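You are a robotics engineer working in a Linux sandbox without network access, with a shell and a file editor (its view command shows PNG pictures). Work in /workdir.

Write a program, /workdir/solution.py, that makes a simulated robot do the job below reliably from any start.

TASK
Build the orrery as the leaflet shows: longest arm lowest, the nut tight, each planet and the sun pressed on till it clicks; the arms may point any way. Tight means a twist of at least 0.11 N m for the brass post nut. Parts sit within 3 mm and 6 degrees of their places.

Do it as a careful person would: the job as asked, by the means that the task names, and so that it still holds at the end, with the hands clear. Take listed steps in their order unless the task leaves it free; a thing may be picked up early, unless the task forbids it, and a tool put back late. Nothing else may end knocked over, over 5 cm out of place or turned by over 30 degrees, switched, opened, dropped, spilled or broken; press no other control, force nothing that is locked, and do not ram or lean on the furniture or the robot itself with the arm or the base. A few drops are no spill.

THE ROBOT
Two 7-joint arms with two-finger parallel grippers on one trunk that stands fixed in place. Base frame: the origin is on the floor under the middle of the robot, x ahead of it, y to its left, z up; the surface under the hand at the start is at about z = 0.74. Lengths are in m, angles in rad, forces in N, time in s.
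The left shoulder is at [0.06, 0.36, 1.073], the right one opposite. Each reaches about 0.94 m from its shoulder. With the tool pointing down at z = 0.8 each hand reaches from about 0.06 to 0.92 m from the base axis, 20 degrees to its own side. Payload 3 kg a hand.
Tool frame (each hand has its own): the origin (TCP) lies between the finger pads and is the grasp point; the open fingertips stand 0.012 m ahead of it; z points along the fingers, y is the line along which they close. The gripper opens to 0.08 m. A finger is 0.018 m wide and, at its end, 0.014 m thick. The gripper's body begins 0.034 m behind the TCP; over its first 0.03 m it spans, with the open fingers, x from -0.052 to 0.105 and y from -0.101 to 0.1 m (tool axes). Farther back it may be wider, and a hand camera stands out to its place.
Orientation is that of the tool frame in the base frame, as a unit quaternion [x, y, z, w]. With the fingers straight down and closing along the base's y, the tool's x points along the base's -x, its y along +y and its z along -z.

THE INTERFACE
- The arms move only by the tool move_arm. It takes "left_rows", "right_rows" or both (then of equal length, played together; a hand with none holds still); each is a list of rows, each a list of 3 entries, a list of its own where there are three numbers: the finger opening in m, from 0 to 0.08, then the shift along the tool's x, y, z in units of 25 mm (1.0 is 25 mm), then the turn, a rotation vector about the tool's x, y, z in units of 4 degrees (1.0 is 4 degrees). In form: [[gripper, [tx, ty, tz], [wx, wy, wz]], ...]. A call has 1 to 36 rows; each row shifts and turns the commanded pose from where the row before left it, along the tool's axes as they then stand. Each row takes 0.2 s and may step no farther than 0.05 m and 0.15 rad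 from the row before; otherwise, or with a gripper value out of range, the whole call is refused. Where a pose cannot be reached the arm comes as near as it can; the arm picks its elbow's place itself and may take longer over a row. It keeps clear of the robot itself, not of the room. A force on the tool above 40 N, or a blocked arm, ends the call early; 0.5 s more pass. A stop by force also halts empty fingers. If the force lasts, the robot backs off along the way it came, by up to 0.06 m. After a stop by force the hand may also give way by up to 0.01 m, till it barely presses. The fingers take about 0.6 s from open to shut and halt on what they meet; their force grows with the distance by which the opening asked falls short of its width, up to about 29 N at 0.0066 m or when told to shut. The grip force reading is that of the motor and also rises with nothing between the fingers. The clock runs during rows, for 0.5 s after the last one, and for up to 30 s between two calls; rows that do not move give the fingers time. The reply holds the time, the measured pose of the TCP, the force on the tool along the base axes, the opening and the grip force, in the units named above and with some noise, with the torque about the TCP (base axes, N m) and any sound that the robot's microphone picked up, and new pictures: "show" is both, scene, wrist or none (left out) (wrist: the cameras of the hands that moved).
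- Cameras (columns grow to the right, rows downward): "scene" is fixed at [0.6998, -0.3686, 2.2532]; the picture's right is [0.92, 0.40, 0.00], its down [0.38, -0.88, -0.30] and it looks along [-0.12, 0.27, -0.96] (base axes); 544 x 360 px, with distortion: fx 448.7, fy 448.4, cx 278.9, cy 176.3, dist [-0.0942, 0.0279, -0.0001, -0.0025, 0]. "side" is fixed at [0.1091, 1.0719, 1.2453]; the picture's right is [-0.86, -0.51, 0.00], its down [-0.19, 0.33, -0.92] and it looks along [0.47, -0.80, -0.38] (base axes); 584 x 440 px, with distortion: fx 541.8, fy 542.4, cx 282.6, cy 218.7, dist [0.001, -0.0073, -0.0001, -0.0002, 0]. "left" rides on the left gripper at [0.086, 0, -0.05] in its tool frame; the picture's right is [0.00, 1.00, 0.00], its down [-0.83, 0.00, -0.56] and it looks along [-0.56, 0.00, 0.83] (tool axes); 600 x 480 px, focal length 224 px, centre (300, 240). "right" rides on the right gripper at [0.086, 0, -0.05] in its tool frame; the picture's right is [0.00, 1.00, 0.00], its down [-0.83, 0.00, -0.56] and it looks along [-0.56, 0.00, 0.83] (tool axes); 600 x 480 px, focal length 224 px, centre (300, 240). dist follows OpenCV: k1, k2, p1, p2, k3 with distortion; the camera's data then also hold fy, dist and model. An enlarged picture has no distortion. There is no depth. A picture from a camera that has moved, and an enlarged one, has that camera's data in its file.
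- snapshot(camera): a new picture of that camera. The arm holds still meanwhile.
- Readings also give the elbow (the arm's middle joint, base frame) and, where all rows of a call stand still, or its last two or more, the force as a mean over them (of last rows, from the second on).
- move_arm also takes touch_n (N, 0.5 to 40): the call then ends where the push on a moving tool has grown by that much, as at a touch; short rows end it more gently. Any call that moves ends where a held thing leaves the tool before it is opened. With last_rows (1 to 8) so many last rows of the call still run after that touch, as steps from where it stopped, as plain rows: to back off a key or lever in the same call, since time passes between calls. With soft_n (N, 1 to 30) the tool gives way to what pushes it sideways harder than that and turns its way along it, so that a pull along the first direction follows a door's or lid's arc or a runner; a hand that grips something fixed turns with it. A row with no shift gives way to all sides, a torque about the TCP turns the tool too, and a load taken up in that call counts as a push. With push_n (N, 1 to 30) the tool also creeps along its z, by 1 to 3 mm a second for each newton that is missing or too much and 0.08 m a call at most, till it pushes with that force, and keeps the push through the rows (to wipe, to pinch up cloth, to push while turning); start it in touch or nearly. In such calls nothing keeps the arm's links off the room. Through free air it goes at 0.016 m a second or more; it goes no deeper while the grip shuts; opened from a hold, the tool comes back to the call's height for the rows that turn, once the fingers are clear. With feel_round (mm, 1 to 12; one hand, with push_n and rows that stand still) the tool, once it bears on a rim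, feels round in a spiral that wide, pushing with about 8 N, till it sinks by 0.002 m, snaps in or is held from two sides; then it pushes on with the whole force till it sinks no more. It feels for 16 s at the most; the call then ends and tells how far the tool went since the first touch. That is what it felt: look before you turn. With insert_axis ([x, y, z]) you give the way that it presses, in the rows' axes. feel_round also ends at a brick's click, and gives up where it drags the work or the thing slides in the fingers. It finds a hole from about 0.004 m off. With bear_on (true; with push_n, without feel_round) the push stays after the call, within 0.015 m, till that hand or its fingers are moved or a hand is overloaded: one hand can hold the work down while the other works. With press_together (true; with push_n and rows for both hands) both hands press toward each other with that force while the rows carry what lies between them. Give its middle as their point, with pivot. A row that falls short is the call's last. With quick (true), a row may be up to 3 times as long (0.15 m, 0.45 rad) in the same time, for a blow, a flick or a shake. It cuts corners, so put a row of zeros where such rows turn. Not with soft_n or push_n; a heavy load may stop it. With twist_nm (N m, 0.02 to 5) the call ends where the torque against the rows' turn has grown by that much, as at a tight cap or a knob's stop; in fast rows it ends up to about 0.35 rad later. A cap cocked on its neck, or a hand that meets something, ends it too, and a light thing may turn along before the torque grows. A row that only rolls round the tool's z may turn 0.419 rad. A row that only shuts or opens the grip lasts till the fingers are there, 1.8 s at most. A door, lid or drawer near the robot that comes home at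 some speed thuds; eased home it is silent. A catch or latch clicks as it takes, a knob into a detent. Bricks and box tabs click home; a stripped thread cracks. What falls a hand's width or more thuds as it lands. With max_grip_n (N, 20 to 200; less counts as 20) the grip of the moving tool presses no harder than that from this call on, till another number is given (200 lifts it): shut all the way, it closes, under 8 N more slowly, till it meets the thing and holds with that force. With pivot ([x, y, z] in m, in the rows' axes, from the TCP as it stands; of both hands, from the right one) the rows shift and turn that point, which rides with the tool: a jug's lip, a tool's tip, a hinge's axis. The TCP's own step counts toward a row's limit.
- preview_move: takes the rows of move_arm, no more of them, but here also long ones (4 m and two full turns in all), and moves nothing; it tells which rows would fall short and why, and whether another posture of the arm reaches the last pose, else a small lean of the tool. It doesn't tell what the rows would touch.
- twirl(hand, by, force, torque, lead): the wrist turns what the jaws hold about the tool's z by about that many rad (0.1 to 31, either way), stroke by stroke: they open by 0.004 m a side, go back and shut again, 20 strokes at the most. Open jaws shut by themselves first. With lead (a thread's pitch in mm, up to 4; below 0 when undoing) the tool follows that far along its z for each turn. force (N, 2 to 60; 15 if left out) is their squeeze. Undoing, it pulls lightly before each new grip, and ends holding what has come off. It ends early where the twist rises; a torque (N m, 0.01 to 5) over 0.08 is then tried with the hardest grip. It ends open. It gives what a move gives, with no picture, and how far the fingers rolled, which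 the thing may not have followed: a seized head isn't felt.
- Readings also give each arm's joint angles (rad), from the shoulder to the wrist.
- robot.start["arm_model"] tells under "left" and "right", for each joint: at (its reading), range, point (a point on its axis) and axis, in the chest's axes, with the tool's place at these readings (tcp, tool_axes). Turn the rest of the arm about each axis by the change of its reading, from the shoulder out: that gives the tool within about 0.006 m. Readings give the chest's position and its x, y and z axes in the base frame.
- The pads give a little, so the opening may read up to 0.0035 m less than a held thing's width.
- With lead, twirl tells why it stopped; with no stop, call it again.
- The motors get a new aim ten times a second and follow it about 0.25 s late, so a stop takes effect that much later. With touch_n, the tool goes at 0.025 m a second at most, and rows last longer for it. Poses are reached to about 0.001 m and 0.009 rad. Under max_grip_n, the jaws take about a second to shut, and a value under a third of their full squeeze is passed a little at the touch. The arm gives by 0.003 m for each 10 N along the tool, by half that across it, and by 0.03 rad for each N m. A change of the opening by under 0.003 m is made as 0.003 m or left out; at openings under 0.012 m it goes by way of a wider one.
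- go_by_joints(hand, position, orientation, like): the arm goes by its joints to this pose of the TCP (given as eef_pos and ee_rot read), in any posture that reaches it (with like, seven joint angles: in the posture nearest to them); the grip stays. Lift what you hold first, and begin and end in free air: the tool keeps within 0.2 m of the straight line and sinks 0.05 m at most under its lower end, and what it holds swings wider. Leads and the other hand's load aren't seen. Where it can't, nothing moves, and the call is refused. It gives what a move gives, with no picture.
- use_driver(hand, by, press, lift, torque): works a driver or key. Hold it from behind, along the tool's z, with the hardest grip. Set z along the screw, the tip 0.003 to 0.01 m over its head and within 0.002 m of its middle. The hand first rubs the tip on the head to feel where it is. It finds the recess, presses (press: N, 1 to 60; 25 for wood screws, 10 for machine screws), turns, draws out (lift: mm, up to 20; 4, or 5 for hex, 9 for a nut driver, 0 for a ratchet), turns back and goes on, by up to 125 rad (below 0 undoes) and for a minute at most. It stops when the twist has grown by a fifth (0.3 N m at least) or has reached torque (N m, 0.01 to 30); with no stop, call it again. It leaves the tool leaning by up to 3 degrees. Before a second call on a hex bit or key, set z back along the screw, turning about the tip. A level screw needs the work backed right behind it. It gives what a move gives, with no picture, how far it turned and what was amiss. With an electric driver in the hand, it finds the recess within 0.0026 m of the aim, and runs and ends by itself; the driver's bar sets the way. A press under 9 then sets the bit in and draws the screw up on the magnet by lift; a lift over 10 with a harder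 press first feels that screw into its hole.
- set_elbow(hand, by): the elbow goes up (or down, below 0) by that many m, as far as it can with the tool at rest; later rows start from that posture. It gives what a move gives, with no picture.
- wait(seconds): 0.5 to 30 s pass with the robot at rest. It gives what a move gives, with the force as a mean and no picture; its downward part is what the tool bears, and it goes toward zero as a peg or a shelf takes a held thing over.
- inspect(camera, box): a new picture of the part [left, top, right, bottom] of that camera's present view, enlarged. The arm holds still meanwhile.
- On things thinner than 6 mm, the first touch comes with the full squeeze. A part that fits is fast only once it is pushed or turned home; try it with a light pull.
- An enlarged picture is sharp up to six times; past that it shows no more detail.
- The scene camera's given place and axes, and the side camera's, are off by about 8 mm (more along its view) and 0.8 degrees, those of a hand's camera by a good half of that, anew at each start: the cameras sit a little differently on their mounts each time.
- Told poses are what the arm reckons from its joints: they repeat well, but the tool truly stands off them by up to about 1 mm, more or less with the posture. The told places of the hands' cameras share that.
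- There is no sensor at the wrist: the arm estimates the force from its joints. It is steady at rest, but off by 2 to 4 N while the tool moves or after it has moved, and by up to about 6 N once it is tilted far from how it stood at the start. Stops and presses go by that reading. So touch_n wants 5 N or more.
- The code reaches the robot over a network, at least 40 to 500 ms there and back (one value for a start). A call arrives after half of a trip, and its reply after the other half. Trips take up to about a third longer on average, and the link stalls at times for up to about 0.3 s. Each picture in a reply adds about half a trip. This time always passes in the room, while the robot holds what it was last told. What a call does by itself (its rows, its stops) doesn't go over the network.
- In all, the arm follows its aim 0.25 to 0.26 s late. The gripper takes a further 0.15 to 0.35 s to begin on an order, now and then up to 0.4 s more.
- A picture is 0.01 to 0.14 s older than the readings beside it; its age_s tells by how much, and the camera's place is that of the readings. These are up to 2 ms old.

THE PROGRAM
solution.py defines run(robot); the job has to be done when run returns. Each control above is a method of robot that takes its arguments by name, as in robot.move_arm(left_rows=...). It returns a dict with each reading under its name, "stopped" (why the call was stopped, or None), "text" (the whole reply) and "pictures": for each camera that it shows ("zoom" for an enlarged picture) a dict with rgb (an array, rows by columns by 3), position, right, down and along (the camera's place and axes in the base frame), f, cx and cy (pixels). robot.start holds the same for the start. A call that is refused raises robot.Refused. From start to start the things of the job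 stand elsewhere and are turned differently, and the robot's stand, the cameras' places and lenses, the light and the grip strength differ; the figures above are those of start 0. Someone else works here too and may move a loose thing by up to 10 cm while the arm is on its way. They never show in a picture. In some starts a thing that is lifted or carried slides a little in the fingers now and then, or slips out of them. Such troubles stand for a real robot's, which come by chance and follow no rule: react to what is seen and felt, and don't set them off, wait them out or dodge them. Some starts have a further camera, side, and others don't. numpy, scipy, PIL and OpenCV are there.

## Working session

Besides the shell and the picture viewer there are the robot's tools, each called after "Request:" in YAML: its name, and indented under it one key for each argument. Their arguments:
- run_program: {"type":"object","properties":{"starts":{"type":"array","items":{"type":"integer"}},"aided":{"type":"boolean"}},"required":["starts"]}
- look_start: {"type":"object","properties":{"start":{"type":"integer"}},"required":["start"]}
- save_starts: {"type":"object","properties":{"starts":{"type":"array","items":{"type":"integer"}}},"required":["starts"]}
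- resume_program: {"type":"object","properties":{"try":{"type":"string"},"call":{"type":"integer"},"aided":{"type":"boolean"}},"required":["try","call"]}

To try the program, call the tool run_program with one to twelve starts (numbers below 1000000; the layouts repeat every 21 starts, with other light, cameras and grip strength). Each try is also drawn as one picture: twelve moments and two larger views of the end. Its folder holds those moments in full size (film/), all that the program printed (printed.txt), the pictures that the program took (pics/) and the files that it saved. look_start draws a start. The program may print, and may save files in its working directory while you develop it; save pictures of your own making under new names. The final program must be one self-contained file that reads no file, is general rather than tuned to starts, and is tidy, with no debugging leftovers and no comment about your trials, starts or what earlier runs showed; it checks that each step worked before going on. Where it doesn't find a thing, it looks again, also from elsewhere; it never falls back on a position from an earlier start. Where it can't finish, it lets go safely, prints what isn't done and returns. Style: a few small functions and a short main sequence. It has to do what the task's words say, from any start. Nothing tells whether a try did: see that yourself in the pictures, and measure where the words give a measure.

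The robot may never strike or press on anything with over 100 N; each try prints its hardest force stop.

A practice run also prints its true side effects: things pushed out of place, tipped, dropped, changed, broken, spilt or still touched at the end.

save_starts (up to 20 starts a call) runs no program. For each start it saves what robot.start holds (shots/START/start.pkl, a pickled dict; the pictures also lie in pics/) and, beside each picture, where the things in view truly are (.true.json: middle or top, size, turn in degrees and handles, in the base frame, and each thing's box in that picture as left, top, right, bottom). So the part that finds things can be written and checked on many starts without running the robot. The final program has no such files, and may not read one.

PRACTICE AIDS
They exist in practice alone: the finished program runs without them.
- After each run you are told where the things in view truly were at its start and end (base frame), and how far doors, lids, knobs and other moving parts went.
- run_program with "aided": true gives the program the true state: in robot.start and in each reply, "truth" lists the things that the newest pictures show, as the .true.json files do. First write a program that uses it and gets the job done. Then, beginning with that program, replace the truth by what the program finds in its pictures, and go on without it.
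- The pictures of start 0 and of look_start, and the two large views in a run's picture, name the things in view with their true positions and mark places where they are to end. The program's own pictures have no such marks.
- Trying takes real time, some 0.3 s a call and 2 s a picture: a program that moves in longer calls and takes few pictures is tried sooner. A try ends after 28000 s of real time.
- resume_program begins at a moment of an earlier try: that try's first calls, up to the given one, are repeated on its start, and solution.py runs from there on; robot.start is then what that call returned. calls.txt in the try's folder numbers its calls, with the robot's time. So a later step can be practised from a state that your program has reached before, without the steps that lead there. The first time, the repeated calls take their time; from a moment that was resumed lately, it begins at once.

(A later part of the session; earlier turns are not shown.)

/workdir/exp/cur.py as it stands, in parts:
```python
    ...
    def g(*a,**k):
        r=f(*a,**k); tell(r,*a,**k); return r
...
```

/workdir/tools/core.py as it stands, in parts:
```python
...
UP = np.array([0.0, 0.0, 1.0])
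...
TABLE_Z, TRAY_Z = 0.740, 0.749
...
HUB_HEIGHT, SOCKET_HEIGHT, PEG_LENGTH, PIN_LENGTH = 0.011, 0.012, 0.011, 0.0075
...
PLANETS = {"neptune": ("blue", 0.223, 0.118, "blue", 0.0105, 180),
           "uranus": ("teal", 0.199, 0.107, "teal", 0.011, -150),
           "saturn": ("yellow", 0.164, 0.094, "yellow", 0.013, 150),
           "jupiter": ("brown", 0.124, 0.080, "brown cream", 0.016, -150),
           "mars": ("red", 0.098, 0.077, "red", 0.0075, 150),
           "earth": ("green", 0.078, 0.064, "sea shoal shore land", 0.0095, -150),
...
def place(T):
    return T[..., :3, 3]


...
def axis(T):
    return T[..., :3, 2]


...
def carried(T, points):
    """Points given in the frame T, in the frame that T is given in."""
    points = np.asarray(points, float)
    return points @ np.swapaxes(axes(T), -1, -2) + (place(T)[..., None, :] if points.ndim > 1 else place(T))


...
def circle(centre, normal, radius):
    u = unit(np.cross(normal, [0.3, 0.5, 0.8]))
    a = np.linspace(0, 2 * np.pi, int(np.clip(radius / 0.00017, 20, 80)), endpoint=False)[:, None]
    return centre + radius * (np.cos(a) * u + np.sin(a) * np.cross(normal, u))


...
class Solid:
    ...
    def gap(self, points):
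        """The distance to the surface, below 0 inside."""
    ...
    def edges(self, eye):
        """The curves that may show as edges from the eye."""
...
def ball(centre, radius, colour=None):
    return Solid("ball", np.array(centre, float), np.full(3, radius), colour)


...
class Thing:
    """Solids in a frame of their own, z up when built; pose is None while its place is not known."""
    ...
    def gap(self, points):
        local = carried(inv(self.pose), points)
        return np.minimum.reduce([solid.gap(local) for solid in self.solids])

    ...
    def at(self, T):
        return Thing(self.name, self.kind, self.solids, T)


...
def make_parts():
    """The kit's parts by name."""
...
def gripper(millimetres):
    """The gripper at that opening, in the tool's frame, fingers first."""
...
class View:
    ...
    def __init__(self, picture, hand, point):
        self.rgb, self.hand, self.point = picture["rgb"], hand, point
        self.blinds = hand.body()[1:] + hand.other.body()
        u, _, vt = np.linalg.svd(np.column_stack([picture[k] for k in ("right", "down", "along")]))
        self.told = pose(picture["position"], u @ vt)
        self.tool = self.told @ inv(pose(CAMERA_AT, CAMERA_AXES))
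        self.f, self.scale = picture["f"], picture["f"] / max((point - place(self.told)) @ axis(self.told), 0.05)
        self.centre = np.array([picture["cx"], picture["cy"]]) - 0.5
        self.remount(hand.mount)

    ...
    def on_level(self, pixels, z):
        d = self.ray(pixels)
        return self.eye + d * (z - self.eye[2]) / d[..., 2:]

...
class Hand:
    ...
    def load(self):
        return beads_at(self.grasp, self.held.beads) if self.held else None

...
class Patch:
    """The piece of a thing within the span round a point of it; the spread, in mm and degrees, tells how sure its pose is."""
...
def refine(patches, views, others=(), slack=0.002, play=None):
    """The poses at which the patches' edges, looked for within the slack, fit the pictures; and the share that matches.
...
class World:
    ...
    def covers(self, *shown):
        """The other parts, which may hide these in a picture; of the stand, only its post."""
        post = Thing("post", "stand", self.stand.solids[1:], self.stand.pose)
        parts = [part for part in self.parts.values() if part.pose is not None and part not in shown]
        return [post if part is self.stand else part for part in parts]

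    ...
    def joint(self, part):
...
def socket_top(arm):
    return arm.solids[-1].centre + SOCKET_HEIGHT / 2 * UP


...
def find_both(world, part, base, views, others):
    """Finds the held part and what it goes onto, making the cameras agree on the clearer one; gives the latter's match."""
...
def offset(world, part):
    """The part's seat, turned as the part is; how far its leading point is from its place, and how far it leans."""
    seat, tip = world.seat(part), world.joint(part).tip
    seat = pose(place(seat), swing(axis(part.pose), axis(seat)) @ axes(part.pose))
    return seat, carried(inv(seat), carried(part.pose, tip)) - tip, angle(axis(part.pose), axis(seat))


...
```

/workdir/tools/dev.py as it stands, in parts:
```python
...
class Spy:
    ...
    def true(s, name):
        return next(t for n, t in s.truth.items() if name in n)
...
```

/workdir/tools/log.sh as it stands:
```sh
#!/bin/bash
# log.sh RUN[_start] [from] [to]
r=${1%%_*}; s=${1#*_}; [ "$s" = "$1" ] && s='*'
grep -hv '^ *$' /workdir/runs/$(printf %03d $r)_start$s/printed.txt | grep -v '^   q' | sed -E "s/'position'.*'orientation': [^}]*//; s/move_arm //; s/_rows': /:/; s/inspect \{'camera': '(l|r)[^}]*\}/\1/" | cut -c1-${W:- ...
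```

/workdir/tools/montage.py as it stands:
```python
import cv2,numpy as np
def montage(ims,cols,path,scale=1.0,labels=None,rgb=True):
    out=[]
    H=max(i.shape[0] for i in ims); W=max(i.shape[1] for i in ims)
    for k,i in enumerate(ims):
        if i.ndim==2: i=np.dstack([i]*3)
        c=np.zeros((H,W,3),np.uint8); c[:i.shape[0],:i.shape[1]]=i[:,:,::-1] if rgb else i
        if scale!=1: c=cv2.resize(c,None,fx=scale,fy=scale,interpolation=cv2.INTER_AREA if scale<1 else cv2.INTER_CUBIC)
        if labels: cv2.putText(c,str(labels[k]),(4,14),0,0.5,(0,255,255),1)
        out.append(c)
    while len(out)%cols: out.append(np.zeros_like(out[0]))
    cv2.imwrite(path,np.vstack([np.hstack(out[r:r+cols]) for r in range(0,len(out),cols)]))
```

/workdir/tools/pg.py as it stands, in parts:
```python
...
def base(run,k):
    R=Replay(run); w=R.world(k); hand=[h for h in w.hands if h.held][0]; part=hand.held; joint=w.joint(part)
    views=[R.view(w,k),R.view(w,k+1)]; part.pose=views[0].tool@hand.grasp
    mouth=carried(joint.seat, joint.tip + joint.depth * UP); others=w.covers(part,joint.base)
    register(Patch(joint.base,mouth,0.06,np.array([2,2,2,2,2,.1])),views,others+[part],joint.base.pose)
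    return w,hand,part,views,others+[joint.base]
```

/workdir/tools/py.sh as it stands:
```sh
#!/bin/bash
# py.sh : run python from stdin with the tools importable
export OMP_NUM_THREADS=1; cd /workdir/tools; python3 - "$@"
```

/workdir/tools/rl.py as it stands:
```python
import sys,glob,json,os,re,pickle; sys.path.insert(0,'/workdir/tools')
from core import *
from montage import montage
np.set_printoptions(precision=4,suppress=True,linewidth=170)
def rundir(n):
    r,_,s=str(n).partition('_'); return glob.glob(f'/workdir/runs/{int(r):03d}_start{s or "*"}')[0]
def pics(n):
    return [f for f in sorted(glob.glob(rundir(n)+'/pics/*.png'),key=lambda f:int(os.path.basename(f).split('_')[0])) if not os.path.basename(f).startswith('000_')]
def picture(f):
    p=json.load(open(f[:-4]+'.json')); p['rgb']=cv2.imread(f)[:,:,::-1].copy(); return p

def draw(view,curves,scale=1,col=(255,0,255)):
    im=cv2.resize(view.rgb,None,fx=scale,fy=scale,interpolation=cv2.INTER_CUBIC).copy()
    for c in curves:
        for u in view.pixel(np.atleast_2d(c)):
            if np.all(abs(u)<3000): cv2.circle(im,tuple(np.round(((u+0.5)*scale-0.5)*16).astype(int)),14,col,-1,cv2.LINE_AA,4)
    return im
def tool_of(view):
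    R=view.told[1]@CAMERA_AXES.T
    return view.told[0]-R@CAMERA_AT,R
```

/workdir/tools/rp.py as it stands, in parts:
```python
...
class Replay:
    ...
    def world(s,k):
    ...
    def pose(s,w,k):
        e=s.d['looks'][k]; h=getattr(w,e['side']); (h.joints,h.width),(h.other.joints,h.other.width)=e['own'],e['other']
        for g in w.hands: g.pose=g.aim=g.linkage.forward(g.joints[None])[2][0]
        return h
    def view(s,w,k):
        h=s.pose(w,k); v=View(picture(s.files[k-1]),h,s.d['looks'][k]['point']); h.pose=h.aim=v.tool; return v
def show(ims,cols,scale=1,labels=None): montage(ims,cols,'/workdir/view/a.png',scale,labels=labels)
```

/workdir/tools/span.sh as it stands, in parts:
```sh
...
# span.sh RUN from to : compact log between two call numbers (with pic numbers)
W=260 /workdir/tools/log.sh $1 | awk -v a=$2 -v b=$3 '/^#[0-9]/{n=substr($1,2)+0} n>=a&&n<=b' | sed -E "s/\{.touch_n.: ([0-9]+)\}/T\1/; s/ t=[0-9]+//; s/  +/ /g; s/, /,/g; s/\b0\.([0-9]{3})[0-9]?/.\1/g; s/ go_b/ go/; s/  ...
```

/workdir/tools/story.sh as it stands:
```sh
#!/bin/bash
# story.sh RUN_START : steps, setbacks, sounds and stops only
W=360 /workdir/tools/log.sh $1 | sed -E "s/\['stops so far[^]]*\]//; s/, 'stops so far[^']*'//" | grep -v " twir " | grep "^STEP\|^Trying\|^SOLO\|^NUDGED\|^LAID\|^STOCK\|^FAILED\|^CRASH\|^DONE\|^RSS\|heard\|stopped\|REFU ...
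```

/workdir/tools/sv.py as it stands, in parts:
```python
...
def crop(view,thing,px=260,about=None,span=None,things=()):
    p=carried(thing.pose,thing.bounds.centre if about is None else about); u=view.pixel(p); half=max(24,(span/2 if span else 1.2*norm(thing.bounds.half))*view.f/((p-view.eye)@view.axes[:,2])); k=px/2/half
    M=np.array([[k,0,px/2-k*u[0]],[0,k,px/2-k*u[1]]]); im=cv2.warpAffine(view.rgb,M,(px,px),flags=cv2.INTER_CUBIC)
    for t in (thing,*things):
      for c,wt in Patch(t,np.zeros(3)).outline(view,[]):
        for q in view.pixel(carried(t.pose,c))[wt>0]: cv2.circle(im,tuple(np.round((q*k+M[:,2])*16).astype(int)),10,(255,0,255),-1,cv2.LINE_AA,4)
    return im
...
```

```bash
cd /workdir && for s in 48 61 67 26 70; do echo "== $s"; tools/story.sh 64_$s | sed 's/|[a-z]* arm [0-9]* //g' | cut -c1-1100; done
```

```text
== 48
STOCK missing [] LAID !venus arm has turned too far. |nut 539 |sun 600 |mars 673 3x !mars did not click. LAID |earth 937 |venus 997 |mercury 1069 LAID SOLO |neptune 1163 |uranus 1257 @1276L thud !uranus has left fingers. NUDGED uranus 13x !no hand gets at uranus. RSS 386 CPU 866 FAILED Failed('the uranus would not go on') 
== 61
STOCK missing [] LAID LAID |nut 549 LAID |sun 644 |mars 718 |earth 793 |venus 853 |mercury 925 LAID SOLO |neptune 1019 3x !neptune did not click. LAID |uranus 1331 !uranus cannot be lined up. |saturn 1457 |jupiter 1521 |ring 1589 DONE at call 1638 RSS 386 CPU 554 
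== 67
STOCK missing [] @374R thud !earth arm has left fingers. LAID |nut 551 |sun 637 |mars 705 |earth 777 2x !earth did not click. LAID |venus 1006 @1029R stopped !venus has left fingers. !venus cannot be lined up. |mercury 1175 LAID SOLO !mercury did not click. SOLO |neptune 1292 |uranus 1370 |saturn 1445 @1468R thud !saturn has left fingers. @1469R thud, thud 2x !saturn is nowhere to be seen. RSS 559 CPU 603 FAILED Missing('the saturn is nowhere to be seen') 
== 26
STOCK missing [] |nut 461 LAID |sun 565 |mars 626 @642R stopped |earth 695 |venus 752 !venus did not click. !no camera gets a view of [0.619 0.077 0.84 ]. !right hand finds no room. !no camera gets a view of [0.619 0.077 0.84 ]. !right hand finds no room. !no camera gets a view of [0.619 0.077 0.84 ]. !right hand finds no room. !no camera gets a view of [0.619 0.077 0.84 ]. !right hand finds no room. !no camera gets a view of [0.619 0.077 0.84 ]. !right hand finds no room. !no camera gets a view of [0.619 0.077 0.84 ]. !right hand finds no room. !no camera gets a view of [0.619 0.077 0.84 ]. !right hand finds no room. !no camera gets a view of [0.619 0.077 0.84 ]. !right hand finds no room. !no camera gets a view of [0.619 0.077 0.84 ]. !right hand finds no room. !no camera gets a view of [0.619 0.077 0.84 ]. !right hand finds no room. !no camera gets a view of [0.619 0.077 0.84 ]. !right hand finds no room. !no camera gets a view of [0.619 0.077 0.84 ]. !right hand finds no room. !no camera gets a view of [0.619 0.077 0.84 ]. !right hand finds no room. !no camera gets a view of [0.6
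== 70
STOCK missing [] 2x LAID LAID LAID |nut 616 LAID @669L stopped @679L stopped @703L stopped !nut does not slide on. !nut cannot be lined up. @794L stopped @808L stopped |sun 858 |mars 930 |earth 1007 !earth did not click. LAID |venus 1192 |mercury 1266 LAID |neptune 1367 |uranus 1437 |saturn 1520 |jupiter 1596 3x LAID |ring 1730 !saturn is not where it was. DONE at call 1845 RSS 397 CPU 680 
```

```bash
cd /workdir && grep -n "" runs/064_start48/printed.txt | awk -F: '/STEP mars at/{f=1} f&&/not click/{print; exit} f' | tail -42 | cut -d: -f2- | cut -c1-170; cat tools/sv.py | head -40
```

```text
#712 t=1350 L move  [0.4294, 0.1939, 0.866] y60 p-88 F [-3, 0, 1] w 0.0148  
#713 t=1351 L move  [0.4196, 0.1765, 0.8651] y60 p-88 F [-3, 0, 0] w 0.0148  
#714 t=1353 L move  [0.4201, 0.1764, 0.8648] y60 p-88 F [-1, -1, 1] w 0.0045  
#715 pic197 right  
#716 pic198 left  
miss [-0.6  -0.11  2.74] 0.3 w0.77 
#717 t=1354 R move  [0.4218, 0.1711, 0.9289] y116 p59 F [-3, 2, -3] w 0.0134  
#718 t=1356 R move  [0.4211, 0.1712, 0.9195] y116 p59 F [-2, 2, -2] w 0.0134  
#719 pic199 right  
#720 pic200 left  
miss [-0.19 -0.61  1.84] 0.4 w0.79 
#721 t=1357 R move  [0.4211, 0.1701, 0.9289] y116 p59 F [-2, 3, -4] w 0.0134  
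#722 t=1359 R move  [0.4204, 0.1715, 0.9197] y116 p60 F [-2, 2, -2] w 0.0134  
#723 pic201 right  
#724 pic202 left  
miss [ 0.44 -0.1   2.19] 0.6 w0.80 
#725 t=1360 R move  [0.4209, 0.1709, 0.9288] y116 p59 F [-2, 3, -4] w 0.0134  
#726 t=1362 R move  [0.4205, 0.1717, 0.9198] y116 p59 F [-3, 2, -2] w 0.0134  
#727 pic203 right  
#728 pic204 left  
miss [ 0.28 -0.45  2.09] 0.1 w0.79 
#729 t=1363 R move  [0.4207, 0.1703, 0.9286] y117 p59 F [-3, 1, -3] w 0.0134  
#730 t=1365 R move  [0.4197, 0.1715, 0.9197] y117 p59 F [0, 3, -2] w 0.0134  
#731 pic205 right  
#732 pic206 left  
miss [-0.16  0.36  2.49] 0.7 w0.77 
#733 t=1366 R move  [0.4196, 0.1715, 0.9179] y117 p59 F [-2, 2, -1] w 0.0134  
#734 t=1367 R move  [0.4199, 0.1717, 0.9166] y117 p59 F [-2, 2, 0] w 0.0134  
#735 t=1368 R move  [0.4198, 0.1718, 0.9158] y117 p59 F [-2, 2, 2] w 0.0134  
#736 t=1369 R move  [0.4197, 0.1719, 0.9151] y117 p59 F [-3, 2, 4] w 0.0134  
#737 t=1370 R move  [0.4197, 0.1717, 0.9149] y116 p59 F [-3, 3, 5] w 0.0134  
#738 t=1370 R move  [0.42, 0.1719, 0.9134] y116 p59 F [-4, 3, 7] w 0.0134  
#739 t=1371 R move  [0.4202, 0.1718, 0.9129] y116 p59 F [-4, 3, 9] w 0.0134  
#740 t=1372 R move  [0.4199, 0.1717, 0.9124] y116 p59 F [-3, 3, 11] w 0.0134  
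#741 t=1373 R move  [0.4199, 0.1723, 0.9119] y117 p59 F [-3, 3, 12] w 0.0134  
#742 t=1374 R move  [0.4196, 0.1721, 0.9114] y116 p59 F [-3, 2, 16] w 0.0134  
#743 t=1374 R move  [0.4197, 0.1721, 0.911] y116 p59 F [-4, 2, 18] w 0.0134  
#744 t=1375 R move  [0.4196, 0.1723, 0.9107] y116 p59 F [-4, 2, 20] w 0.0134  
#745 t=1377 R move  [0.4188, 0.1712, 0.9402] y117 p59 F [-2, 2, -2] w 0.0134  
#746 t=1379 L move  [0.4203, 0.1767, 0.8651] y60 p-88 F [-1, 0, 0] w 0.0155  
#747 t=1380 L move  [0.4419, 0.2163, 0.8664] y60 p-88 F [-2, 0, 0] w 0.0155  
Trying again: the mars did not click.
from rl import *
class Stub:
    def __init__(s,start): s.start=start
def load(n,run=38,name='survey.pkl'):
    d=pickle.load(open(rundir(f'{run}_{n}')+'/'+name,'rb')); w=World(Stub(d['start'])); V=[]
    for h in w.hands: h.mount,h.cast=d['mount'][h.side],d['cast'][h.side]
    for e in d['views']:
        h=w.left if e['side']=='left' else w.right
        (h.joints,h.width),(h.other.joints,h.other.width)=e['own'],e['other']; V.append(View(e['picture'],h,e['point'])); V[-1].tag=e['tag']; V[-1].point=e['point']
    w.corner=d['corner']; w.room=make_room(*w.corner[:2]); w.truth=d['truth']; w.V=V; w.d=d
    w.S=[v for v in V[2:] if v.tag=='stock' and abs(v.point[2]-TABLE_Z)<1e-6]
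    return w
def ortho(w,views=None,z=0.745,res=0.002):
    X,Y=np.meshgrid(w.corner[0]+np.arange(.66,-.06,-res),w.corner[1]+np.arange(1.5,-0.04,-res),indexing='ij'); P=np.dstack([X,Y,X*0+z])
    out=np.zeros(X.shape+(3,),np.uint8); best=np.full(X.shape,9.)
    for v in views or w.S:
        u=v.pixel(P); d=np.where(v.inside(u),norm(P-v.eye,axis=-1),9); m=d<best; out[m]=sample(v.rgb,u)[m]; best=np.minimum(best,d)
    out[int(.66/res),::5]=out[::5,int(1.5/res)]=(255,0,255)
    return out
def overlay(view,things,scale=1):
    return draw(view,[carried(t.pose,c)[wt>0] for t in things for c,wt in Patch(t,np.zeros(3)).outline(view,[])],scale)
def crop(view,thing,px=260,about=None,span=None,things=()):
    p=carried(thing.pose,thing.bounds.centre if about is None else about); u=view.pixel(p); half=max(24,(span/2 if span else 1.2*norm(thing.bounds.half))*view.f/((p-view.eye)@view.axes[:,2])); k=px/2/half
    M=np.array([[k,0,px/2-k*u[0]],[0,k,px/2-k*u[1]]]); im=cv2.warpAffine(view.rgb,M,(px,px),flags=cv2.INTER_CUBIC)
    for t in (thing,*things):
      for c,wt in Patch(t,np.zeros(3)).outline(view,[]):
        for q in view.pixel(carried(t.pose,c))[wt>0]: cv2.circle(im,tuple(np.round((q*k+M[:,2])*16).astype(int)),10,(255,0,255),-1,cv2.LINE_AA,4)
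    return im
def error(w,part):
    """Distance between the truth's middle and that of the found pose, and the tilts."""
    key=part.name.split()[0]+(' arm' if part.kind=='arm' else ' ball' if part.kind=='planet' else '')
    t=[t for n,t in w.truth.items() if n.endswith(key)]
    if not t: return None
    return 1000*norm(carried(part.pose,part.bounds.centre)-t[0]['centre']), angle(axis(part.pose),UP)-t[0]['tilt']
```

```bash
cd /workdir && cat tools/wt.py; cat > tools/last.py <<'E'
"""last.py: the last watch pair before each press, with the fitted outlines"""
from rp import *
import re
def presses(run):
    out=[]; pic=0; step=None; pend=None
    for l in open(rundir(run)+'/printed.txt'):
        if l.startswith('STEP'): step=l[5:].split(' at ')[0]
        m=re.match(r'#\d+ pic(\d+)',l)
        if m: pic=int(m[1])
        if l.startswith('miss'): pend=pic
        if pend and step in PLANETS and ('snap' in l or 'not click' in l): out.append((step,pend,'snap' in l)); pend=None
    return out
def pair(R,k,px=300,span=0.045,lines=True):
    w=R.world(k); vs=[R.view(w,k-1),R.view(w,k)]; h=next(h for h in w.hands if h.held); part=h.held; base=w.joint(part).base
    R.pose(w,k-1); h.pose=vs[0].tool; part.pose=h.pose@h.grasp; others=w.covers(part,base)
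    mouth=carried(w.joint(part).seat,w.joint(part).tip+w.joint(part).depth*UP)
    b=Patch(base,mouth,0.06,np.array([2,2,2,2,2,.1])); find_both(w,part,b,vs,others) if setattr(w,'anchor',base.pose) is None else 0
    held=Patch(part,np.zeros(3),spread=[2]*6)
    for s in (.001,.0005): (part.pose,base.pose),m=refine([held,b],vs,others+[part,base],s,.001)
    _,miss,lean=offset(w,part)
    ims=[]
    for v in vs:
        t=part if lines else Thing('x','x',[ball([0,0,0],1e-4)],part.pose)
        ims.append(crop(v,t,px,about=w.joint(part).tip+0.004*UP,span=span,things=[base]*lines))
    return ims,np.round(1000*(miss-w.joint(part).depth*UP),2),round(lean,1),round(m,2)
E
tools/py.sh <<'E'
from last import *
ims=[];lab=[]
for run,name in (('64_48','mars'),('64_61','neptune'),('64_67','earth')):
    R=Replay(run); P=[p for p in presses(run) if p[0]==name]; print(run,P)
    for _,k,ok in (P[0],P[-1]):
        a,*r=pair(R,k,330); ims+=a; lab+=[f'{run} {k} {ok}','']; print(k,ok,r)
show(ims,4,labels=lab)
E
```

```text
"""replays watch on saved picture pairs: wt(run,[k...]) """
from rp import *
import core,time
def wt(run,ks,firsts=(),name=None,px=330,span=0.07):
    R=Replay(run); ims=[]; an=None; g=None; sk=np.zeros(3); b=None
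    for k in ks:
        w=R.world(k); hand=[h for h in w.hands if h.held][0]; part=hand.held; joint=w.joint(part)
        views=[R.view(w,k),R.view(w,k+1)]; R.pose(w,k); hand.pose=hand.aim=views[0].tool
        if g is not None and g[0]==part.name: hand.grasp=g[1]; joint.base.pose=joint.base.pose if k in firsts else b
        g0=hand.grasp; part.pose=hand.pose@hand.grasp
        hand.look=lambda *a:views[0]; hand.other.look=lambda *a:views[1]; e0=views[1].eye.copy(); t=time.time()
        print(k,part.name,end=' ')
        w.skew=sk; an=joint.base.pose if an is None else an; w.anchor=an
        try: watch(w,hand,k in firsts)
        except Failed as e: print('FAIL',e)
        _,miss,lean=offset(w,part); g=part.name,hand.grasp; sk=w.skew; b=joint.base.pose
        print('    miss',np.round(1000*(miss-joint.depth*UP),2),round(lean,1),'eye',np.round(1000*(views[1].eye-e0),1),'grasp',np.round(1000*(place(hand.grasp)-place(g0)),1),round(angle(axis(hand.grasp),axis(g0)),1),f'{time.time()-t:.1f}s')
        ims+= [crop(v,part,px,about=joint.tip,span=span,things=[joint.base]) for v in views]
    return ims
64_48 [('mars', 206, False), ('mars', 218, False), ('mars', 236, False), ('mars', 246, True)]
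206 False [array([-0.15,  0.38,  2.52]), np.float64(1.0), 0.79]
246 True [array([-0.12, -0.12,  3.  ]), np.float64(2.0), 0.76]
64_61 [('neptune', 276, False), ('neptune', 288, False), ('neptune', 312, False), ('neptune', 338, True)]
276 False [array([0.15, 0.11, 2.5 ]), np.float64(0.4), 0.82]
338 True [array([1.04, 0.65, 1.59]), np.float64(2.6), 0.76]
64_67 [('earth', 219, False), ('earth', 229, False), ('earth', 251, True)]
219 False [array([-0.51, -0.59,  1.91]), np.float64(1.5), 0.69]
251 True [array([ 0.04, -0.52,  1.89]), np.float64(0.5), 0.81]
```

View /workdir/view/a.png

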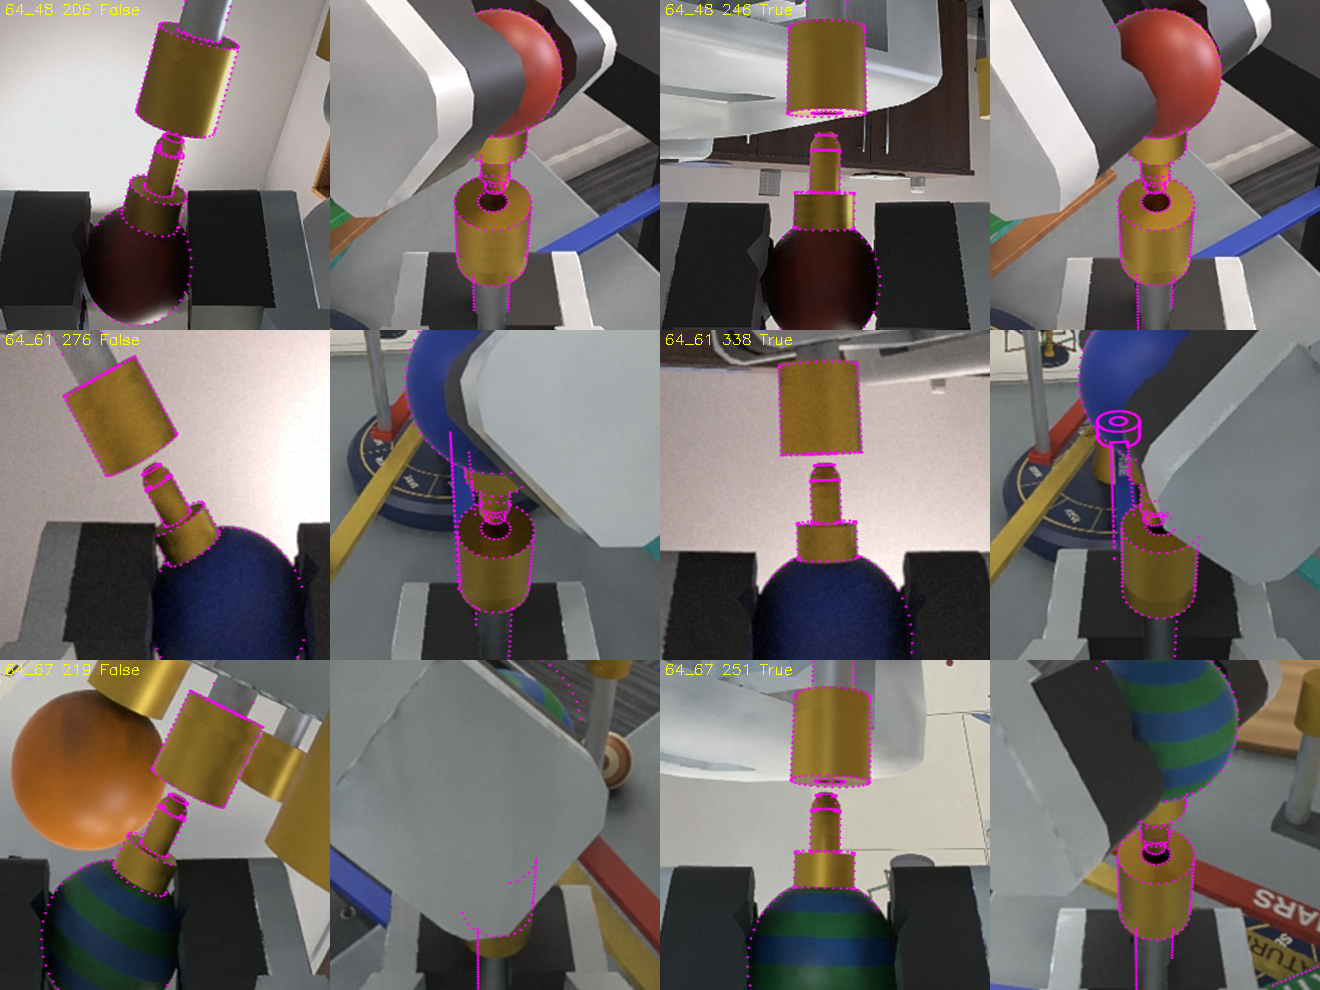

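```bash
cd /workdir && tools/py.sh <<'E'
from last import *
import glob
rows=[]
for d in sorted(glob.glob('/workdir/runs/064_*')+glob.glob('/workdir/runs/056_*')):
    run=str(int(d.split('/')[-1][:3]))+'_'+d.split('start')[1]
    try: R=Replay(run)
    except Exception as e: continue
    for name,k,ok in presses(run):
        e=R.d['looks'][k]; side,_,g=e['held'][0]; parts=make_parts(); part=parts[name]; arm=parts[name+' arm']
        width=e['own'][1] if e['side']==side else e['other'][1]
        r=part.solids[0].half[0]; seat=pose(socket_top(arm)+(r+PEG_LENGTH-PIN_LENGTH)*UP)
        sock=Thing('s','s',arm.solids[-1:],g@inv(seat))
        # exact gap: socket surface points against finger solids
        P=np.concatenate([circle(socket_top(arm)-z*UP,UP,0.0055) for z in np.arange(0,0.012,0.001)])
        G=gripper(round(1000*(width))).at(np.eye(4)); gap=G.gap(carried(sock.pose,P)).min()
        ax=axis(g); rows.append((round(1000*gap,1),run,name,ok,round(np.degrees(np.arcsin(ax[1]))),round(np.degrees(np.arctan2(-ax[0],-ax[2]))),np.round(1000*place(g),1).tolist(),round(1000*width,1)))
rows.sort()
for r in rows:
    if not r[3] or r[0]<0.2: print(*r)
print(len(rows),[(lo,sum(lo<=r[0]<lo+1 and r[3] for r in rows),sum(lo<=r[0]<lo+1 and not r[3] for r in rows)) for lo in range(-6,10)])
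E
```

```text
-2.0 64_61 neptune False 29 51 [-2.9, 0.2, 4.3] 19.2
-1.7 64_61 neptune False 29 53 [-4.7, 0.2, 5.7] 19.2
-1.7 64_67 earth False -23 53 [-2.9, -0.0, 4.7] 17.3
-1.6 64_67 earth False -27 53 [-2.5, -0.1, 5.9] 17.3
-1.6 64_70 venus True -27 76 [-0.9, -0.4, 5.9] 16.6
-1.5 64_26 venus False -27 88 [-1.2, 0.0, 5.4] 16.6
-1.4 64_48 mars False -14 60 [-3.6, -0.2, 6.1] 13.3
-1.4 64_48 mars False -14 60 [-3.2, -0.2, 5.7] 13.3
-1.4 64_61 neptune False 28 53 [-4.9, 0.1, 5.8] 19.2
-1.2 64_48 mars False -15 61 [-3.6, -0.2, 7.2] 13.4
-0.2 64_87 mercury True -18 38 [-4.3, -0.4, 6.7] 12.6
-0.1 56_18 earth True -22 37 [-3.8, -0.0, 5.2] 17.3
-0.1 64_48 neptune True -27 41 [-3.2, -0.1, 5.8] 19.3
-0.0 56_15 uranus True 24 39 [-3.1, 0.1, 4.5] 20.5
-0.0 56_18 earth False -25 41 [-4.2, 0.0, 6.6] 17.3
-0.0 56_45 neptune True 27 39 [-2.4, 0.1, 5.5] 19.4
0.1 64_62 mars True 15 48 [-3.2, 0.1, 7.9] 13.4
0.1 64_63 mercury True -15 37 [-4.0, -0.2, 6.7] 12.4
0.6 64_70 earth False -28 38 [-4.4, -0.1, 7.1] 17.7
2.7 64_67 mercury False 0 40 [-5.6, 0.0, 7.8] 12.2
4.8 56_42 neptune False 0 47 [-3.1, -0.3, 5.9] 19.4
11.4 56_45 saturn False 0 33 [-0.5, 0.1, 3.6] 30.7
13.0 64_65 jupiter False 14 49 [-0.7, -0.2, 12.5] 29.8
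14.1 64_55 jupiter False 0 45 [-2.5, -0.1, 8.6] 30.5
15.5 56_15 jupiter False 2 34 [-4.3, 0.1, 8.8] 30.7
15.7 56_15 jupiter False 2 33 [-4.4, 0.1, 8.8] 30.7
162 [(-6, np.int64(0), np.int64(0)), (-5, np.int64(0), np.int64(0)), (-4, np.int64(0), np.int64(0)), (-3, np.int64(0), np.int64(0)), (-2, np.int64(1), np.int64(9)), (-1, np.int64(3), np.int64(0)), (0, np.int64(15), np.int64(2)), (1, np.int64(7), np.int64(0)), (2, np.int64(19), np.int64(1)), (3, np.int64(18), np.int64(0)), (4, np.int64(16), np.int64(1)), (5, np.int64(20), np.int64(0)), (6, np.int64(14), np.int64(0)), (7, np.int64(2), np.int64(0)), (8, np.int64(1), np.int64(0)), (9, np.int64(1), np.int64(0))]
```

```bash
cd /workdir; for s in 50 62 63 55 64 65 87; do echo "== $s"; tools/story.sh 64_$s | sed 's/|[a-z]* arm [0-9]* //g' | cut -c1-700; done; awk '/STEP nut/{f=1} /STEP sun/{exit} f' runs/064_start70/printed.txt | grep -v "pic[0-9]\|go_b\|twir" | sed -E "s/ t=[0-9]+//; s/  +/ /g; s/\{.touch_n.: ([0-9]+)\}/T\1/" | grep "^miss\|^held\|^base\|stopped\|Trying\|seated\|close\|LAID" | cut -c1-150 | tr '\n' ';'
```

```text
== 50
STOCK missing [] |nut 505 @539L stopped @553L stopped @583L stopped @593L stopped !nut does not slide on. |sun 685 |mars 757 |earth 848 |venus 919 |mercury 998 LAID |neptune 1095 |uranus 1169 LAID @1226R stopped !uranus has left fingers. @1254R stopped NUDGED uranus 4x !no hand gets at uranus. NUDGED uranus 8x !no hand gets at uranus. RSS 386 CPU 648 FAILED Failed('the uranus would not go on') 
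== 62
STOCK missing [] 2x LAID |nut 573 LAID |sun 673 |mars 741 |earth 828 |venus 890 |mercury 972 LAID |neptune 1071 LAID |uranus 1156 |saturn 1244 |jupiter 1324 LAID |ring 1424 DONE at call 1463 RSS 397 CPU 517 
== 63
STOCK missing [] LAID |nut 576 |sun 650 |mars 719 |earth 816 |venus 872 @889R stopped |mercury 950 LAID |neptune 1047 |uranus 1128 |saturn 1200 |jupiter 1266 |ring 1340 DONE at call 1386 RSS 386 CPU 492 
== 55
STOCK missing [] LAID !mercury arm does not slide on. |nut 616 |sun 684 |mars 749 |earth 837 @852L thud !earth has left fingers. |venus 953 |mercury 1029 LAID |neptune 1147 LAID |uranus 1232 |saturn 1317 LAID |jupiter 1430 !jupiter did not click. |ring 1543 DONE at call 1587 RSS 386 CPU 621 
== 64
STOCK missing [] |nut 529 @562L stopped |sun 602 |mars 667 NUDGED mars LAID |earth 778 !no hand gets at earth. @800L stopped NUDGED earth 13x !no hand gets at earth. RSS 390 CPU 838 FAILED Failed('the earth would not go on') 
== 65
STOCK missing [] !neptune arm cannot be lined up. @209R stopped !uranus arm has left fingers. LAID |nut 633 |sun 704 |mars 769 |earth 857 |venus 940 |mercury 1025 LAID |neptune 1134 @1153L stopped !neptune has left fingers. |uranus 1241 |saturn 1316 |jupiter 1400 !jupiter did not click. LAID |ring 1544 !right hand finds no clear way to [0.419 0.255 0.937]. !right hand finds no clear way to [0.421 0.252 0.94 ]. !right hand finds no clear way to [0.419 0.255 0.937]. LAID 4x NUDGED ring !no hand can pick up ring. 4x NUDGED ring !no hand can pick up ring. NUDGED ring !right hand finds no clear way to [0.416 0.254 0.944]. !right hand finds no clear way to [0.419 0.257 0.944]. DONE at call 1788 RS
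== 87
STOCK missing [] @260R thud !jupiter arm has left fingers. @462L thud !venus arm has left fingers. |nut 584 2x !nut has turned too far. |sun 680 |mars 761 |earth 861 LAID |venus 965 |mercury 1049 LAID |neptune 1143 !fingers did not get neptune arm. !left hand finds no clear way to [ 0.32  -0.096  0.842]. !left hand finds no clear way to [ 0.319 -0.095  0.841]. LAID !fingers did not get neptune arm. 2x !neptune arm is not where it was. LAID 3x !neptune arm is not where it was. @1384 refused @1385 refused 2x LAID SOLO !neptune arm is not where it was. SOLO !neptune arm is not where it was. !no camera gets a view of [0.531 0.047 0.84 ]. SOLO 3x !neptune arm is not where it was. LAID @1544L thud
close nut True 0.87 [0.723 0.364 0.76 ] 90;LAID;close nut True 0.94 [0.673 0.262 0.759] 90;held 0.4 [ 0.2 0.1 -0.7];base 0.62;miss* [-2.07 0.61 23.36] 0.1 w0.75 [ 0.2 0.9 -1.1];miss [-0.28 -0.36 2.46] 0.3 w0.81 ;miss [ 1.25 -0.35 1.55] 0.5 w0.81 ;miss [-0.03 0.42 2.36] 0.1 w0.79 ;#669 L move T9 [0.711, 0.0346, 0.9016] y-113 p-57 F [0, -2, 0] w 0.0214 ["stopped in row 3 (left hand): the force on the tool changed by as much as wa;held 0.1 [0. 0.1 0.5];base 0.70;miss* [0.37 0.35 0.46] 0.1 w0.85 [ 0.2 -0.3 -1. ];held 0.3 [ 0.1 -0.1 1.1];base 0.64;miss* [-0.7 -0.28 7.96] 0.2 w0.81 [ 0.4 -0.2 -1.8];miss [ 0.22 -0.13 2.58] 0.5 w0.79 ;#679 L move T9 [0.7118, 0.0352, 0.9018] y-113 p-56 F [-1, 0, 1] w 0.0214 ["stopped in row 3 (left hand): the force on the tool changed by as much as w;held 0.2 [-0.1 -0. 1. ];base 0.76;miss* [-0.67 -0.55 0.69] 0.4 w0.86 [ 0.4 -0.3 -1. ];held 0.1 [-0. 0.1 0.3];base 0.65;miss* [0.27 0.7 7.97] 0.4 w0.79 [ 0.4 0.4 -1. ];miss [ 0.22 -0.06 2.29] 0.3 w0.81 ;held 0.6 [-0.2 -0.3 0.5];base 0.80;miss* [-0.54 -0.56 0.72] 0.2 w0.85 [ 0.1 -0. -1.1];held 0.1 [ 0.1 -0. 0.5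];base 0.71;miss* [-0.61 -0.79 7.96] 0.1 w0.83 [ 0.3 0.3 -1.2];miss [0.06 0.4 2.4 ] 0.1 w0.79 ;miss [-0.19 -0.06 2.47] 0.1 w0.80 ;#703 L move T9 [0.7115, 0.0352, 0.9018] y-113 p-57 F [-1, 1, 0] w 0.0214 ["stopped in row 3 (left hand): the force on the tool changed by as much as w;held 0.1 [ 0. -0. 0.9];base 0.75;miss* [ 0.39 -0.14 0.48] 0.1 w0.85 [ 0.1 -0.4 -1.1];held 0.1 [0.1 0. 0.4];base 0.64;miss* [-0.69 0.61 8.28] 0.2 w0.78 [ 0.2 0.1 -1.1];Trying again: the nut does not slide on.;held 0.2 [-0.1 -0. 0. ];base 0.62;miss* [ 1.9 -0.16 22.97] 0.3 w0.73 [-0.2 0.8 -0.6];miss [-1.79 0.68 2.08] 0.5 w0.77 ;miss [ 0.93 -0.59 2.08] 0.3 w0.76 ;miss [ 1.26 -0.09 2.06] 0.1 w0.77 ;miss [0.22 0.4 1.61] 0.1 w0.80 ;held 0.2 [ 0. -0.1 0.3];base 0.82;miss* [-1.2 0.11 -0.45] 0.2 w0.84 [-0.3 1.1 -0.9];held 0.1 [-0.1 -0.1 0.4];base 0.60;miss* [-0.25 0.34 8.58] 0.1 w0.76 [-0.3 0.1 -1. ];miss [0.5 0.2 1.19] 0.2 w0.75 ;miss [ 0.6 -0.01 2.28] 0.5 w0.75 ;miss [ 0.96 -0.34 2.24] 0.0 w0.79 ;miss [ 0.65 -0.14 1.8 ] 0.1 w0.74 ;held 0.2 [0. 0.2 0.8];base 0.66;miss* [ 0.61 -0.03 2.23] 0.1 w0.73 [-0.4 1.1 -1.2];miss [0.71 0.02 2.2 ] 0.1 w0.74 ;miss [ 1.38 -0.06 2.15] 0.1 w0.74 ;miss [ 0.02 -0.05 1.8 ] 0.1 w0.72 ;Trying again: the nut cannot be lined up.;held 0.6 [ 0.2 -0.2 0.8];base 0.64;miss* [-2.59 -0.32 24.51] 0.3 w0.77 [-0.1 0.3 -1.4];miss [-0.17 -0.26 2.57] 0.4 w0.80 ;#794 L move T9 [0.7113, 0.0351, 0.9017] y-116 p-57 F [-1, 0, 0] w 0.0214 ["stopped in row 3 (left hand): the force on the tool changed by as much as w;held 0.3 [-0.2 -0.1 0.9];base 0.73;miss* [-0.17 -0.31 0.69] 0.2 w0.85 [-0.2 0.6 -1.2];held 0.5 [ 0.3 -0.1 0.6];base 0.68;miss* [0.51 0.19 7.34] 0.2 w0.79 [ 0.2 0.2 -0.5];miss [-0.36 -0.12 2.15] 0.3 w0.80 ;miss [ 0.03 -0.12 2.6 ] 0.5 w0.78 ;#808 L move T9 [0.7113, 0.0356, 0.9018] y-116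 p-57 F [-2, 1, 1] w 0.0214 ["stopped in row 3 (left hand): the force on the tool changed by as much as w;held 0.4 [-0.1 -0.2 0.2];base 0.87;miss* [ 0.34 -0.08 0.45] 0.8 w0.88 [-0.1 0.6 -0.7];held 0.6 [-0.1 0.4 0. ];base 0.59;miss* [ 1.13 -0.39 8.26] 0.7 w0.77 [ 0.1 0.1 -1.1];miss [-0.16 0.47 1.93] 0.3 w0.78 ;miss [ 0.31 -0.08 2.58] 0.1 w0.81 ;held 0.3 [-0. 0.2 0.4];base 0.77;miss* [-0.86 -0.06 -4.17] 0.4 w0.88 [-0.6 0.9 -1.5];seated 0.0074 [ 1.3 -0.3 7.4] 0.5 w0.83;seated -0.0001 [ 0.7 0.4 -0.1] 0.1 w0.82;
```

```bash
cd /workdir && cat tools/rl.py | head -40; grep -n "pic[0-9]" runs/064_start50/printed.txt | tail -32 | cut -c1-60 | awk '{printf "%s %s %s; ", $1,$2,$3}'; echo; python3 -c "
import json,glob
f=sorted(glob.glob('shots/*/pics/*side*.true.json'))
print(len(f),f[:3])
d=json.load(open(f[0]))
print([t for t in (d if isinstance(d,list) else d.get('things',d)) if 'leaf' in str(t)])"
```

```text
import sys,glob,json,os,re,pickle; sys.path.insert(0,'/workdir/tools')
from core import *
from montage import montage
np.set_printoptions(precision=4,suppress=True,linewidth=170)
def rundir(n):
    r,_,s=str(n).partition('_'); return glob.glob(f'/workdir/runs/{int(r):03d}_start{s or "*"}')[0]
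def pics(n):
    return [f for f in sorted(glob.glob(rundir(n)+'/pics/*.png'),key=lambda f:int(os.path.basename(f).split('_')[0])) if not os.path.basename(f).startswith('000_')]
def picture(f):
    p=json.load(open(f[:-4]+'.json')); p['rgb']=cv2.imread(f)[:,:,::-1].copy(); return p

def draw(view,curves,scale=1,col=(255,0,255)):
    im=cv2.resize(view.rgb,None,fx=scale,fy=scale,interpolation=cv2.INTER_CUBIC).copy()
    for c in curves:
        for u in view.pixel(np.atleast_2d(c)):
            if np.all(abs(u)<3000): cv2.circle(im,tuple(np.round(((u+0.5)*scale-0.5)*16).astype(int)),14,col,-1,cv2.LINE_AA,4)
    return im
def tool_of(view):
    R=view.told[1]@CAMERA_AXES.T
    return view.told[0]-R@CAMERA_AT,R
1483:#1231 pic331 right; 1487:#1235 pic332 right; 1491:#1238 pic333 right; 1494:#1241 pic334 right; 1496:#1243 pic335 right; 1500:#1247 pic336 right; 1515:#1260 pic337 right; 1519:#1264 pic338 right; 1523:#1266 pic339 right; 1528:#1271 pic340 right; 1532:#1273 pic341 right; 1537:#1278 pic342 right; 1541:#1280 pic343 right; 1545:#1284 pic344 right; 1550:#1287 pic345 right; 1553:#1290 pic346 right; 1568:#1303 pic347 right; 1571:#1306 pic348 right; 1575:#1308 pic349 right; 1580:#1313 pic350 right; 1585:#1316 pic351 right; 1589:#1320 pic352 right; 1593:#1322 pic353 right; 1598:#1327 pic354 right; 1605:#1332 pic355 right; 1610:#1337 pic356 right; 1615:#1340 pic357 right; 1618:#1343 pic358 right; 1623:#1346 pic359 right; 1628:#1351 pic360 right; 1634:#1355 pic361 right; 1638:#1359 pic362 right; 
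21 ['shots/0/pics/000_side.true.json', 'shots/1/pics/000_side.true.json', 'shots/10/pics/000_side.true.json']
[]
```

```bash
cd /workdir && tools/py.sh <<'E'
from rp import *
R=Replay('64_50'); ims=[]
for k in (333,334,335,336,338,350):
    w=R.world(k); v=R.view(w,k); L=w.props[2]
    cur=[carried(L.pose,c) for s in L.solids for c in s.edges(v.eye)]
    ims.append(cv2.resize(draw(v,cur),(480,384))); print(k,np.round(v.eye,3),v.rgb.shape)
print(L.pose, w.corner, place(w.stand.pose))
show(ims,3)
E
```

```text
333 [ 0.546 -0.159  1.154] (480, 600, 3)
334 [ 0.8   -0.411  0.945] (480, 600, 3)
335 [ 0.811 -0.272  0.893] (480, 600, 3)
336 [ 0.702 -0.078  0.941] (480, 600, 3)
338 [ 0.832 -0.266  0.887] (480, 600, 3)
350 [ 0.633 -0.092  0.855] (480, 600, 3)
[[ 0.9986 -0.0523  0.      0.7369]
 [ 0.0523  0.9986  0.      0.1197]
 [ 0.      0.      1.      0.74  ]
 [ 0.      0.      0.      1.    ]] [ 0.342 -0.532  0.74 ] [0.5203 0.1206 0.74  ]
```

View /workdir/view/a.png

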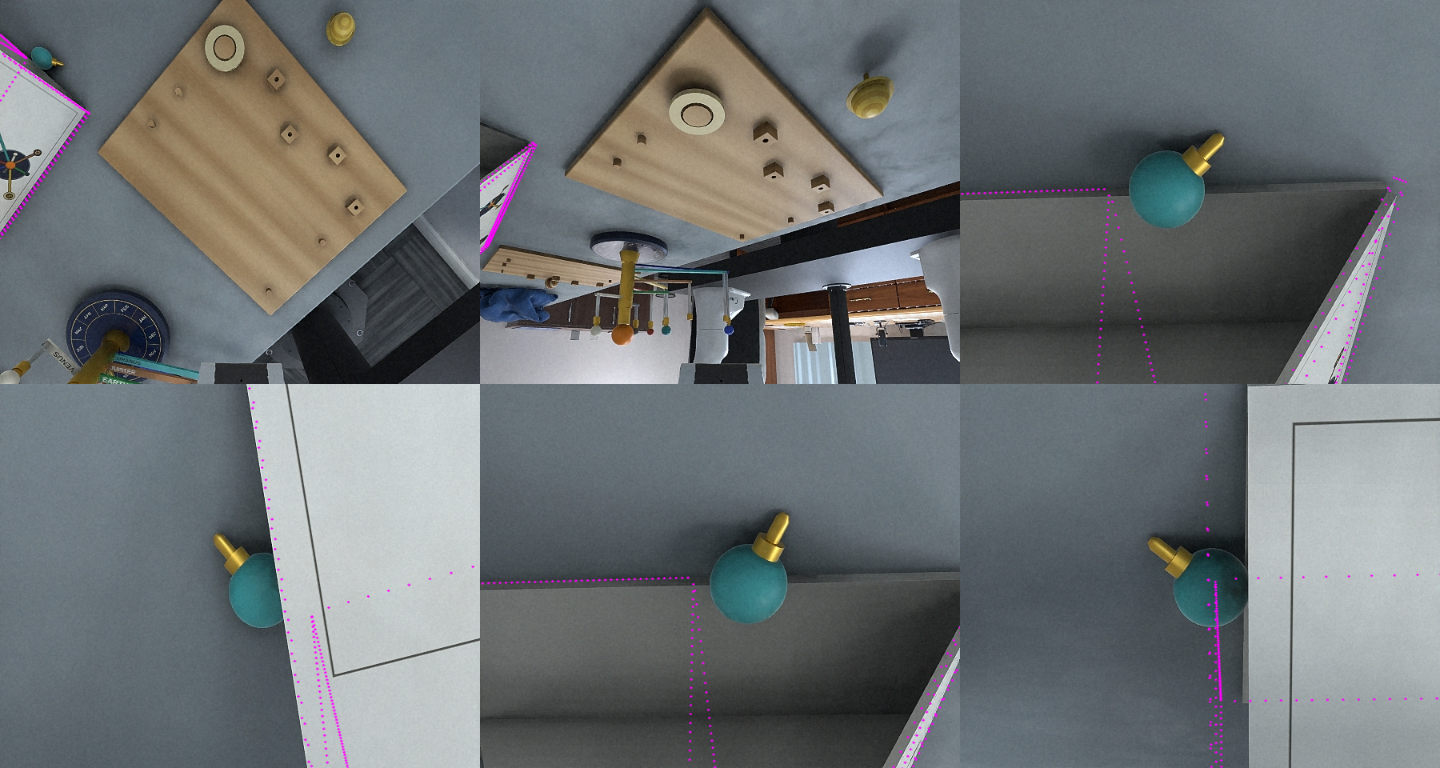

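```bash
cd /workdir && tools/py.sh <<'E'
from rp import *
R=Replay('64_50')
def at(k,pts,z):
    w=R.world(k); v=R.view(w,k); L=w.props[2]
    print(k,np.round(carried(inv(L.pose),v.on_level(np.array(pts)*1.25,TABLE_Z+z)),3).tolist())
at(335,[[20,192],[300,184],[425,182]],0)
at(335,[[20,200],[300,191],[420,188]],0.004)
at(335,[[20,326],[300,322]],0.004)
at(350,[[283,316],[285,100]],0.0)
ims=[]
for k in range(339,363):
    w=R.world(k); v=R.view(w,k); L=w.props[2]; e=carried(inv(L.pose),v.eye); print(k,np.round(e,2),end='')
# the wide pictures of any run that see the leaflet from the side/behind
import glob
best=[]
for d in glob.glob('/workdir/runs/064_*'):
    run='64_'+d.split('start')[1]; Q=Replay(run)
    for k,e in Q.d['looks'].items():
        P=e['state']['props'][2]
        if P is None: continue
        p=json.load(open(Q.files[k-1][:-4]+'.json')); eye=carried(inv(P),np.array(p['position'])); t=carried(P,[0.12,0,0.05])-p['position']
        c=np.array([t@p['right'],t@p['down']])/max(t@p['along'],1e-3)*p['f']+[p['cx'],p['cy']]
        if (c>40).all() and (c<[560,440]).all() and abs(eye[1])>0.22: best.append((-(eye[0]-0.53*eye[2])/abs(eye[1]),run,k))
best.sort(); print(best[:6])
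for _,run,k in best[:6]:
    Q=Replay(run); w=Q.world(k); v=Q.view(w,k); L=w.props[2]; ims.append(cv2.resize(draw(v,[carried(L.pose,c) for s in L.solids for c in s.edges(v.eye)]),(480,384)))
show(ims,3)
E
```

```text
335 [[0.131, -0.21, 0.0], [0.043, -0.21, 0.0], [0.004, -0.209, 0.0]]
335 [[0.13, -0.211, 0.004], [0.043, -0.211, 0.004], [0.006, -0.211, 0.004]]
335 [[0.155, -0.132, 0.004], [0.041, -0.129, 0.004]]
350 [[0.199, -0.2, 0.0], [0.044, -0.202, 0.0]]
339 [ 0.06 -0.37  0.17]340 [-0.06 -0.18  0.17]341 [-0.06 -0.18  0.17]342 [ 0.06 -0.37  0.17]343 [ 0.06 -0.39  0.15]344 [-0.07 -0.22  0.17]345 [-0.08 -0.3   0.15]346 [ 0.06 -0.36  0.24]347 [-0.07 -0.29  0.15]348 [ 0.07 -0.4   0.11]349 [ 0.02 -0.37  0.15]350 [-0.11 -0.21  0.11]351 [-0.06 -0.25  0.17]352 [ 0.07 -0.38  0.15]353 [ 0.07 -0.36  0.17]354 [-0.09 -0.21  0.15]355 [ 0.02 -0.37  0.15]356 [-0.11 -0.21  0.11]357 [-0.09 -0.25  0.15]358 [ 0.07 -0.36  0.17]359 [-0.07 -0.29  0.15]360 [ 0.07 -0.21  0.23]361 [-0.09 -0.21  0.15]362 [ 0.07 -0.36  0.17][(np.float64(0.21924086352322128), '64_67', 170), (np.float64(0.2311933637231973), '64_87', 125), (np.float64(0.534833795344538), '64_87', 357), (np.float64(0.8581066506241534), '64_87', 122), (np.float64(0.9623002929560623), '64_63', 33), (np.float64(1.0128656065015018), '64_67', 363)]
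```

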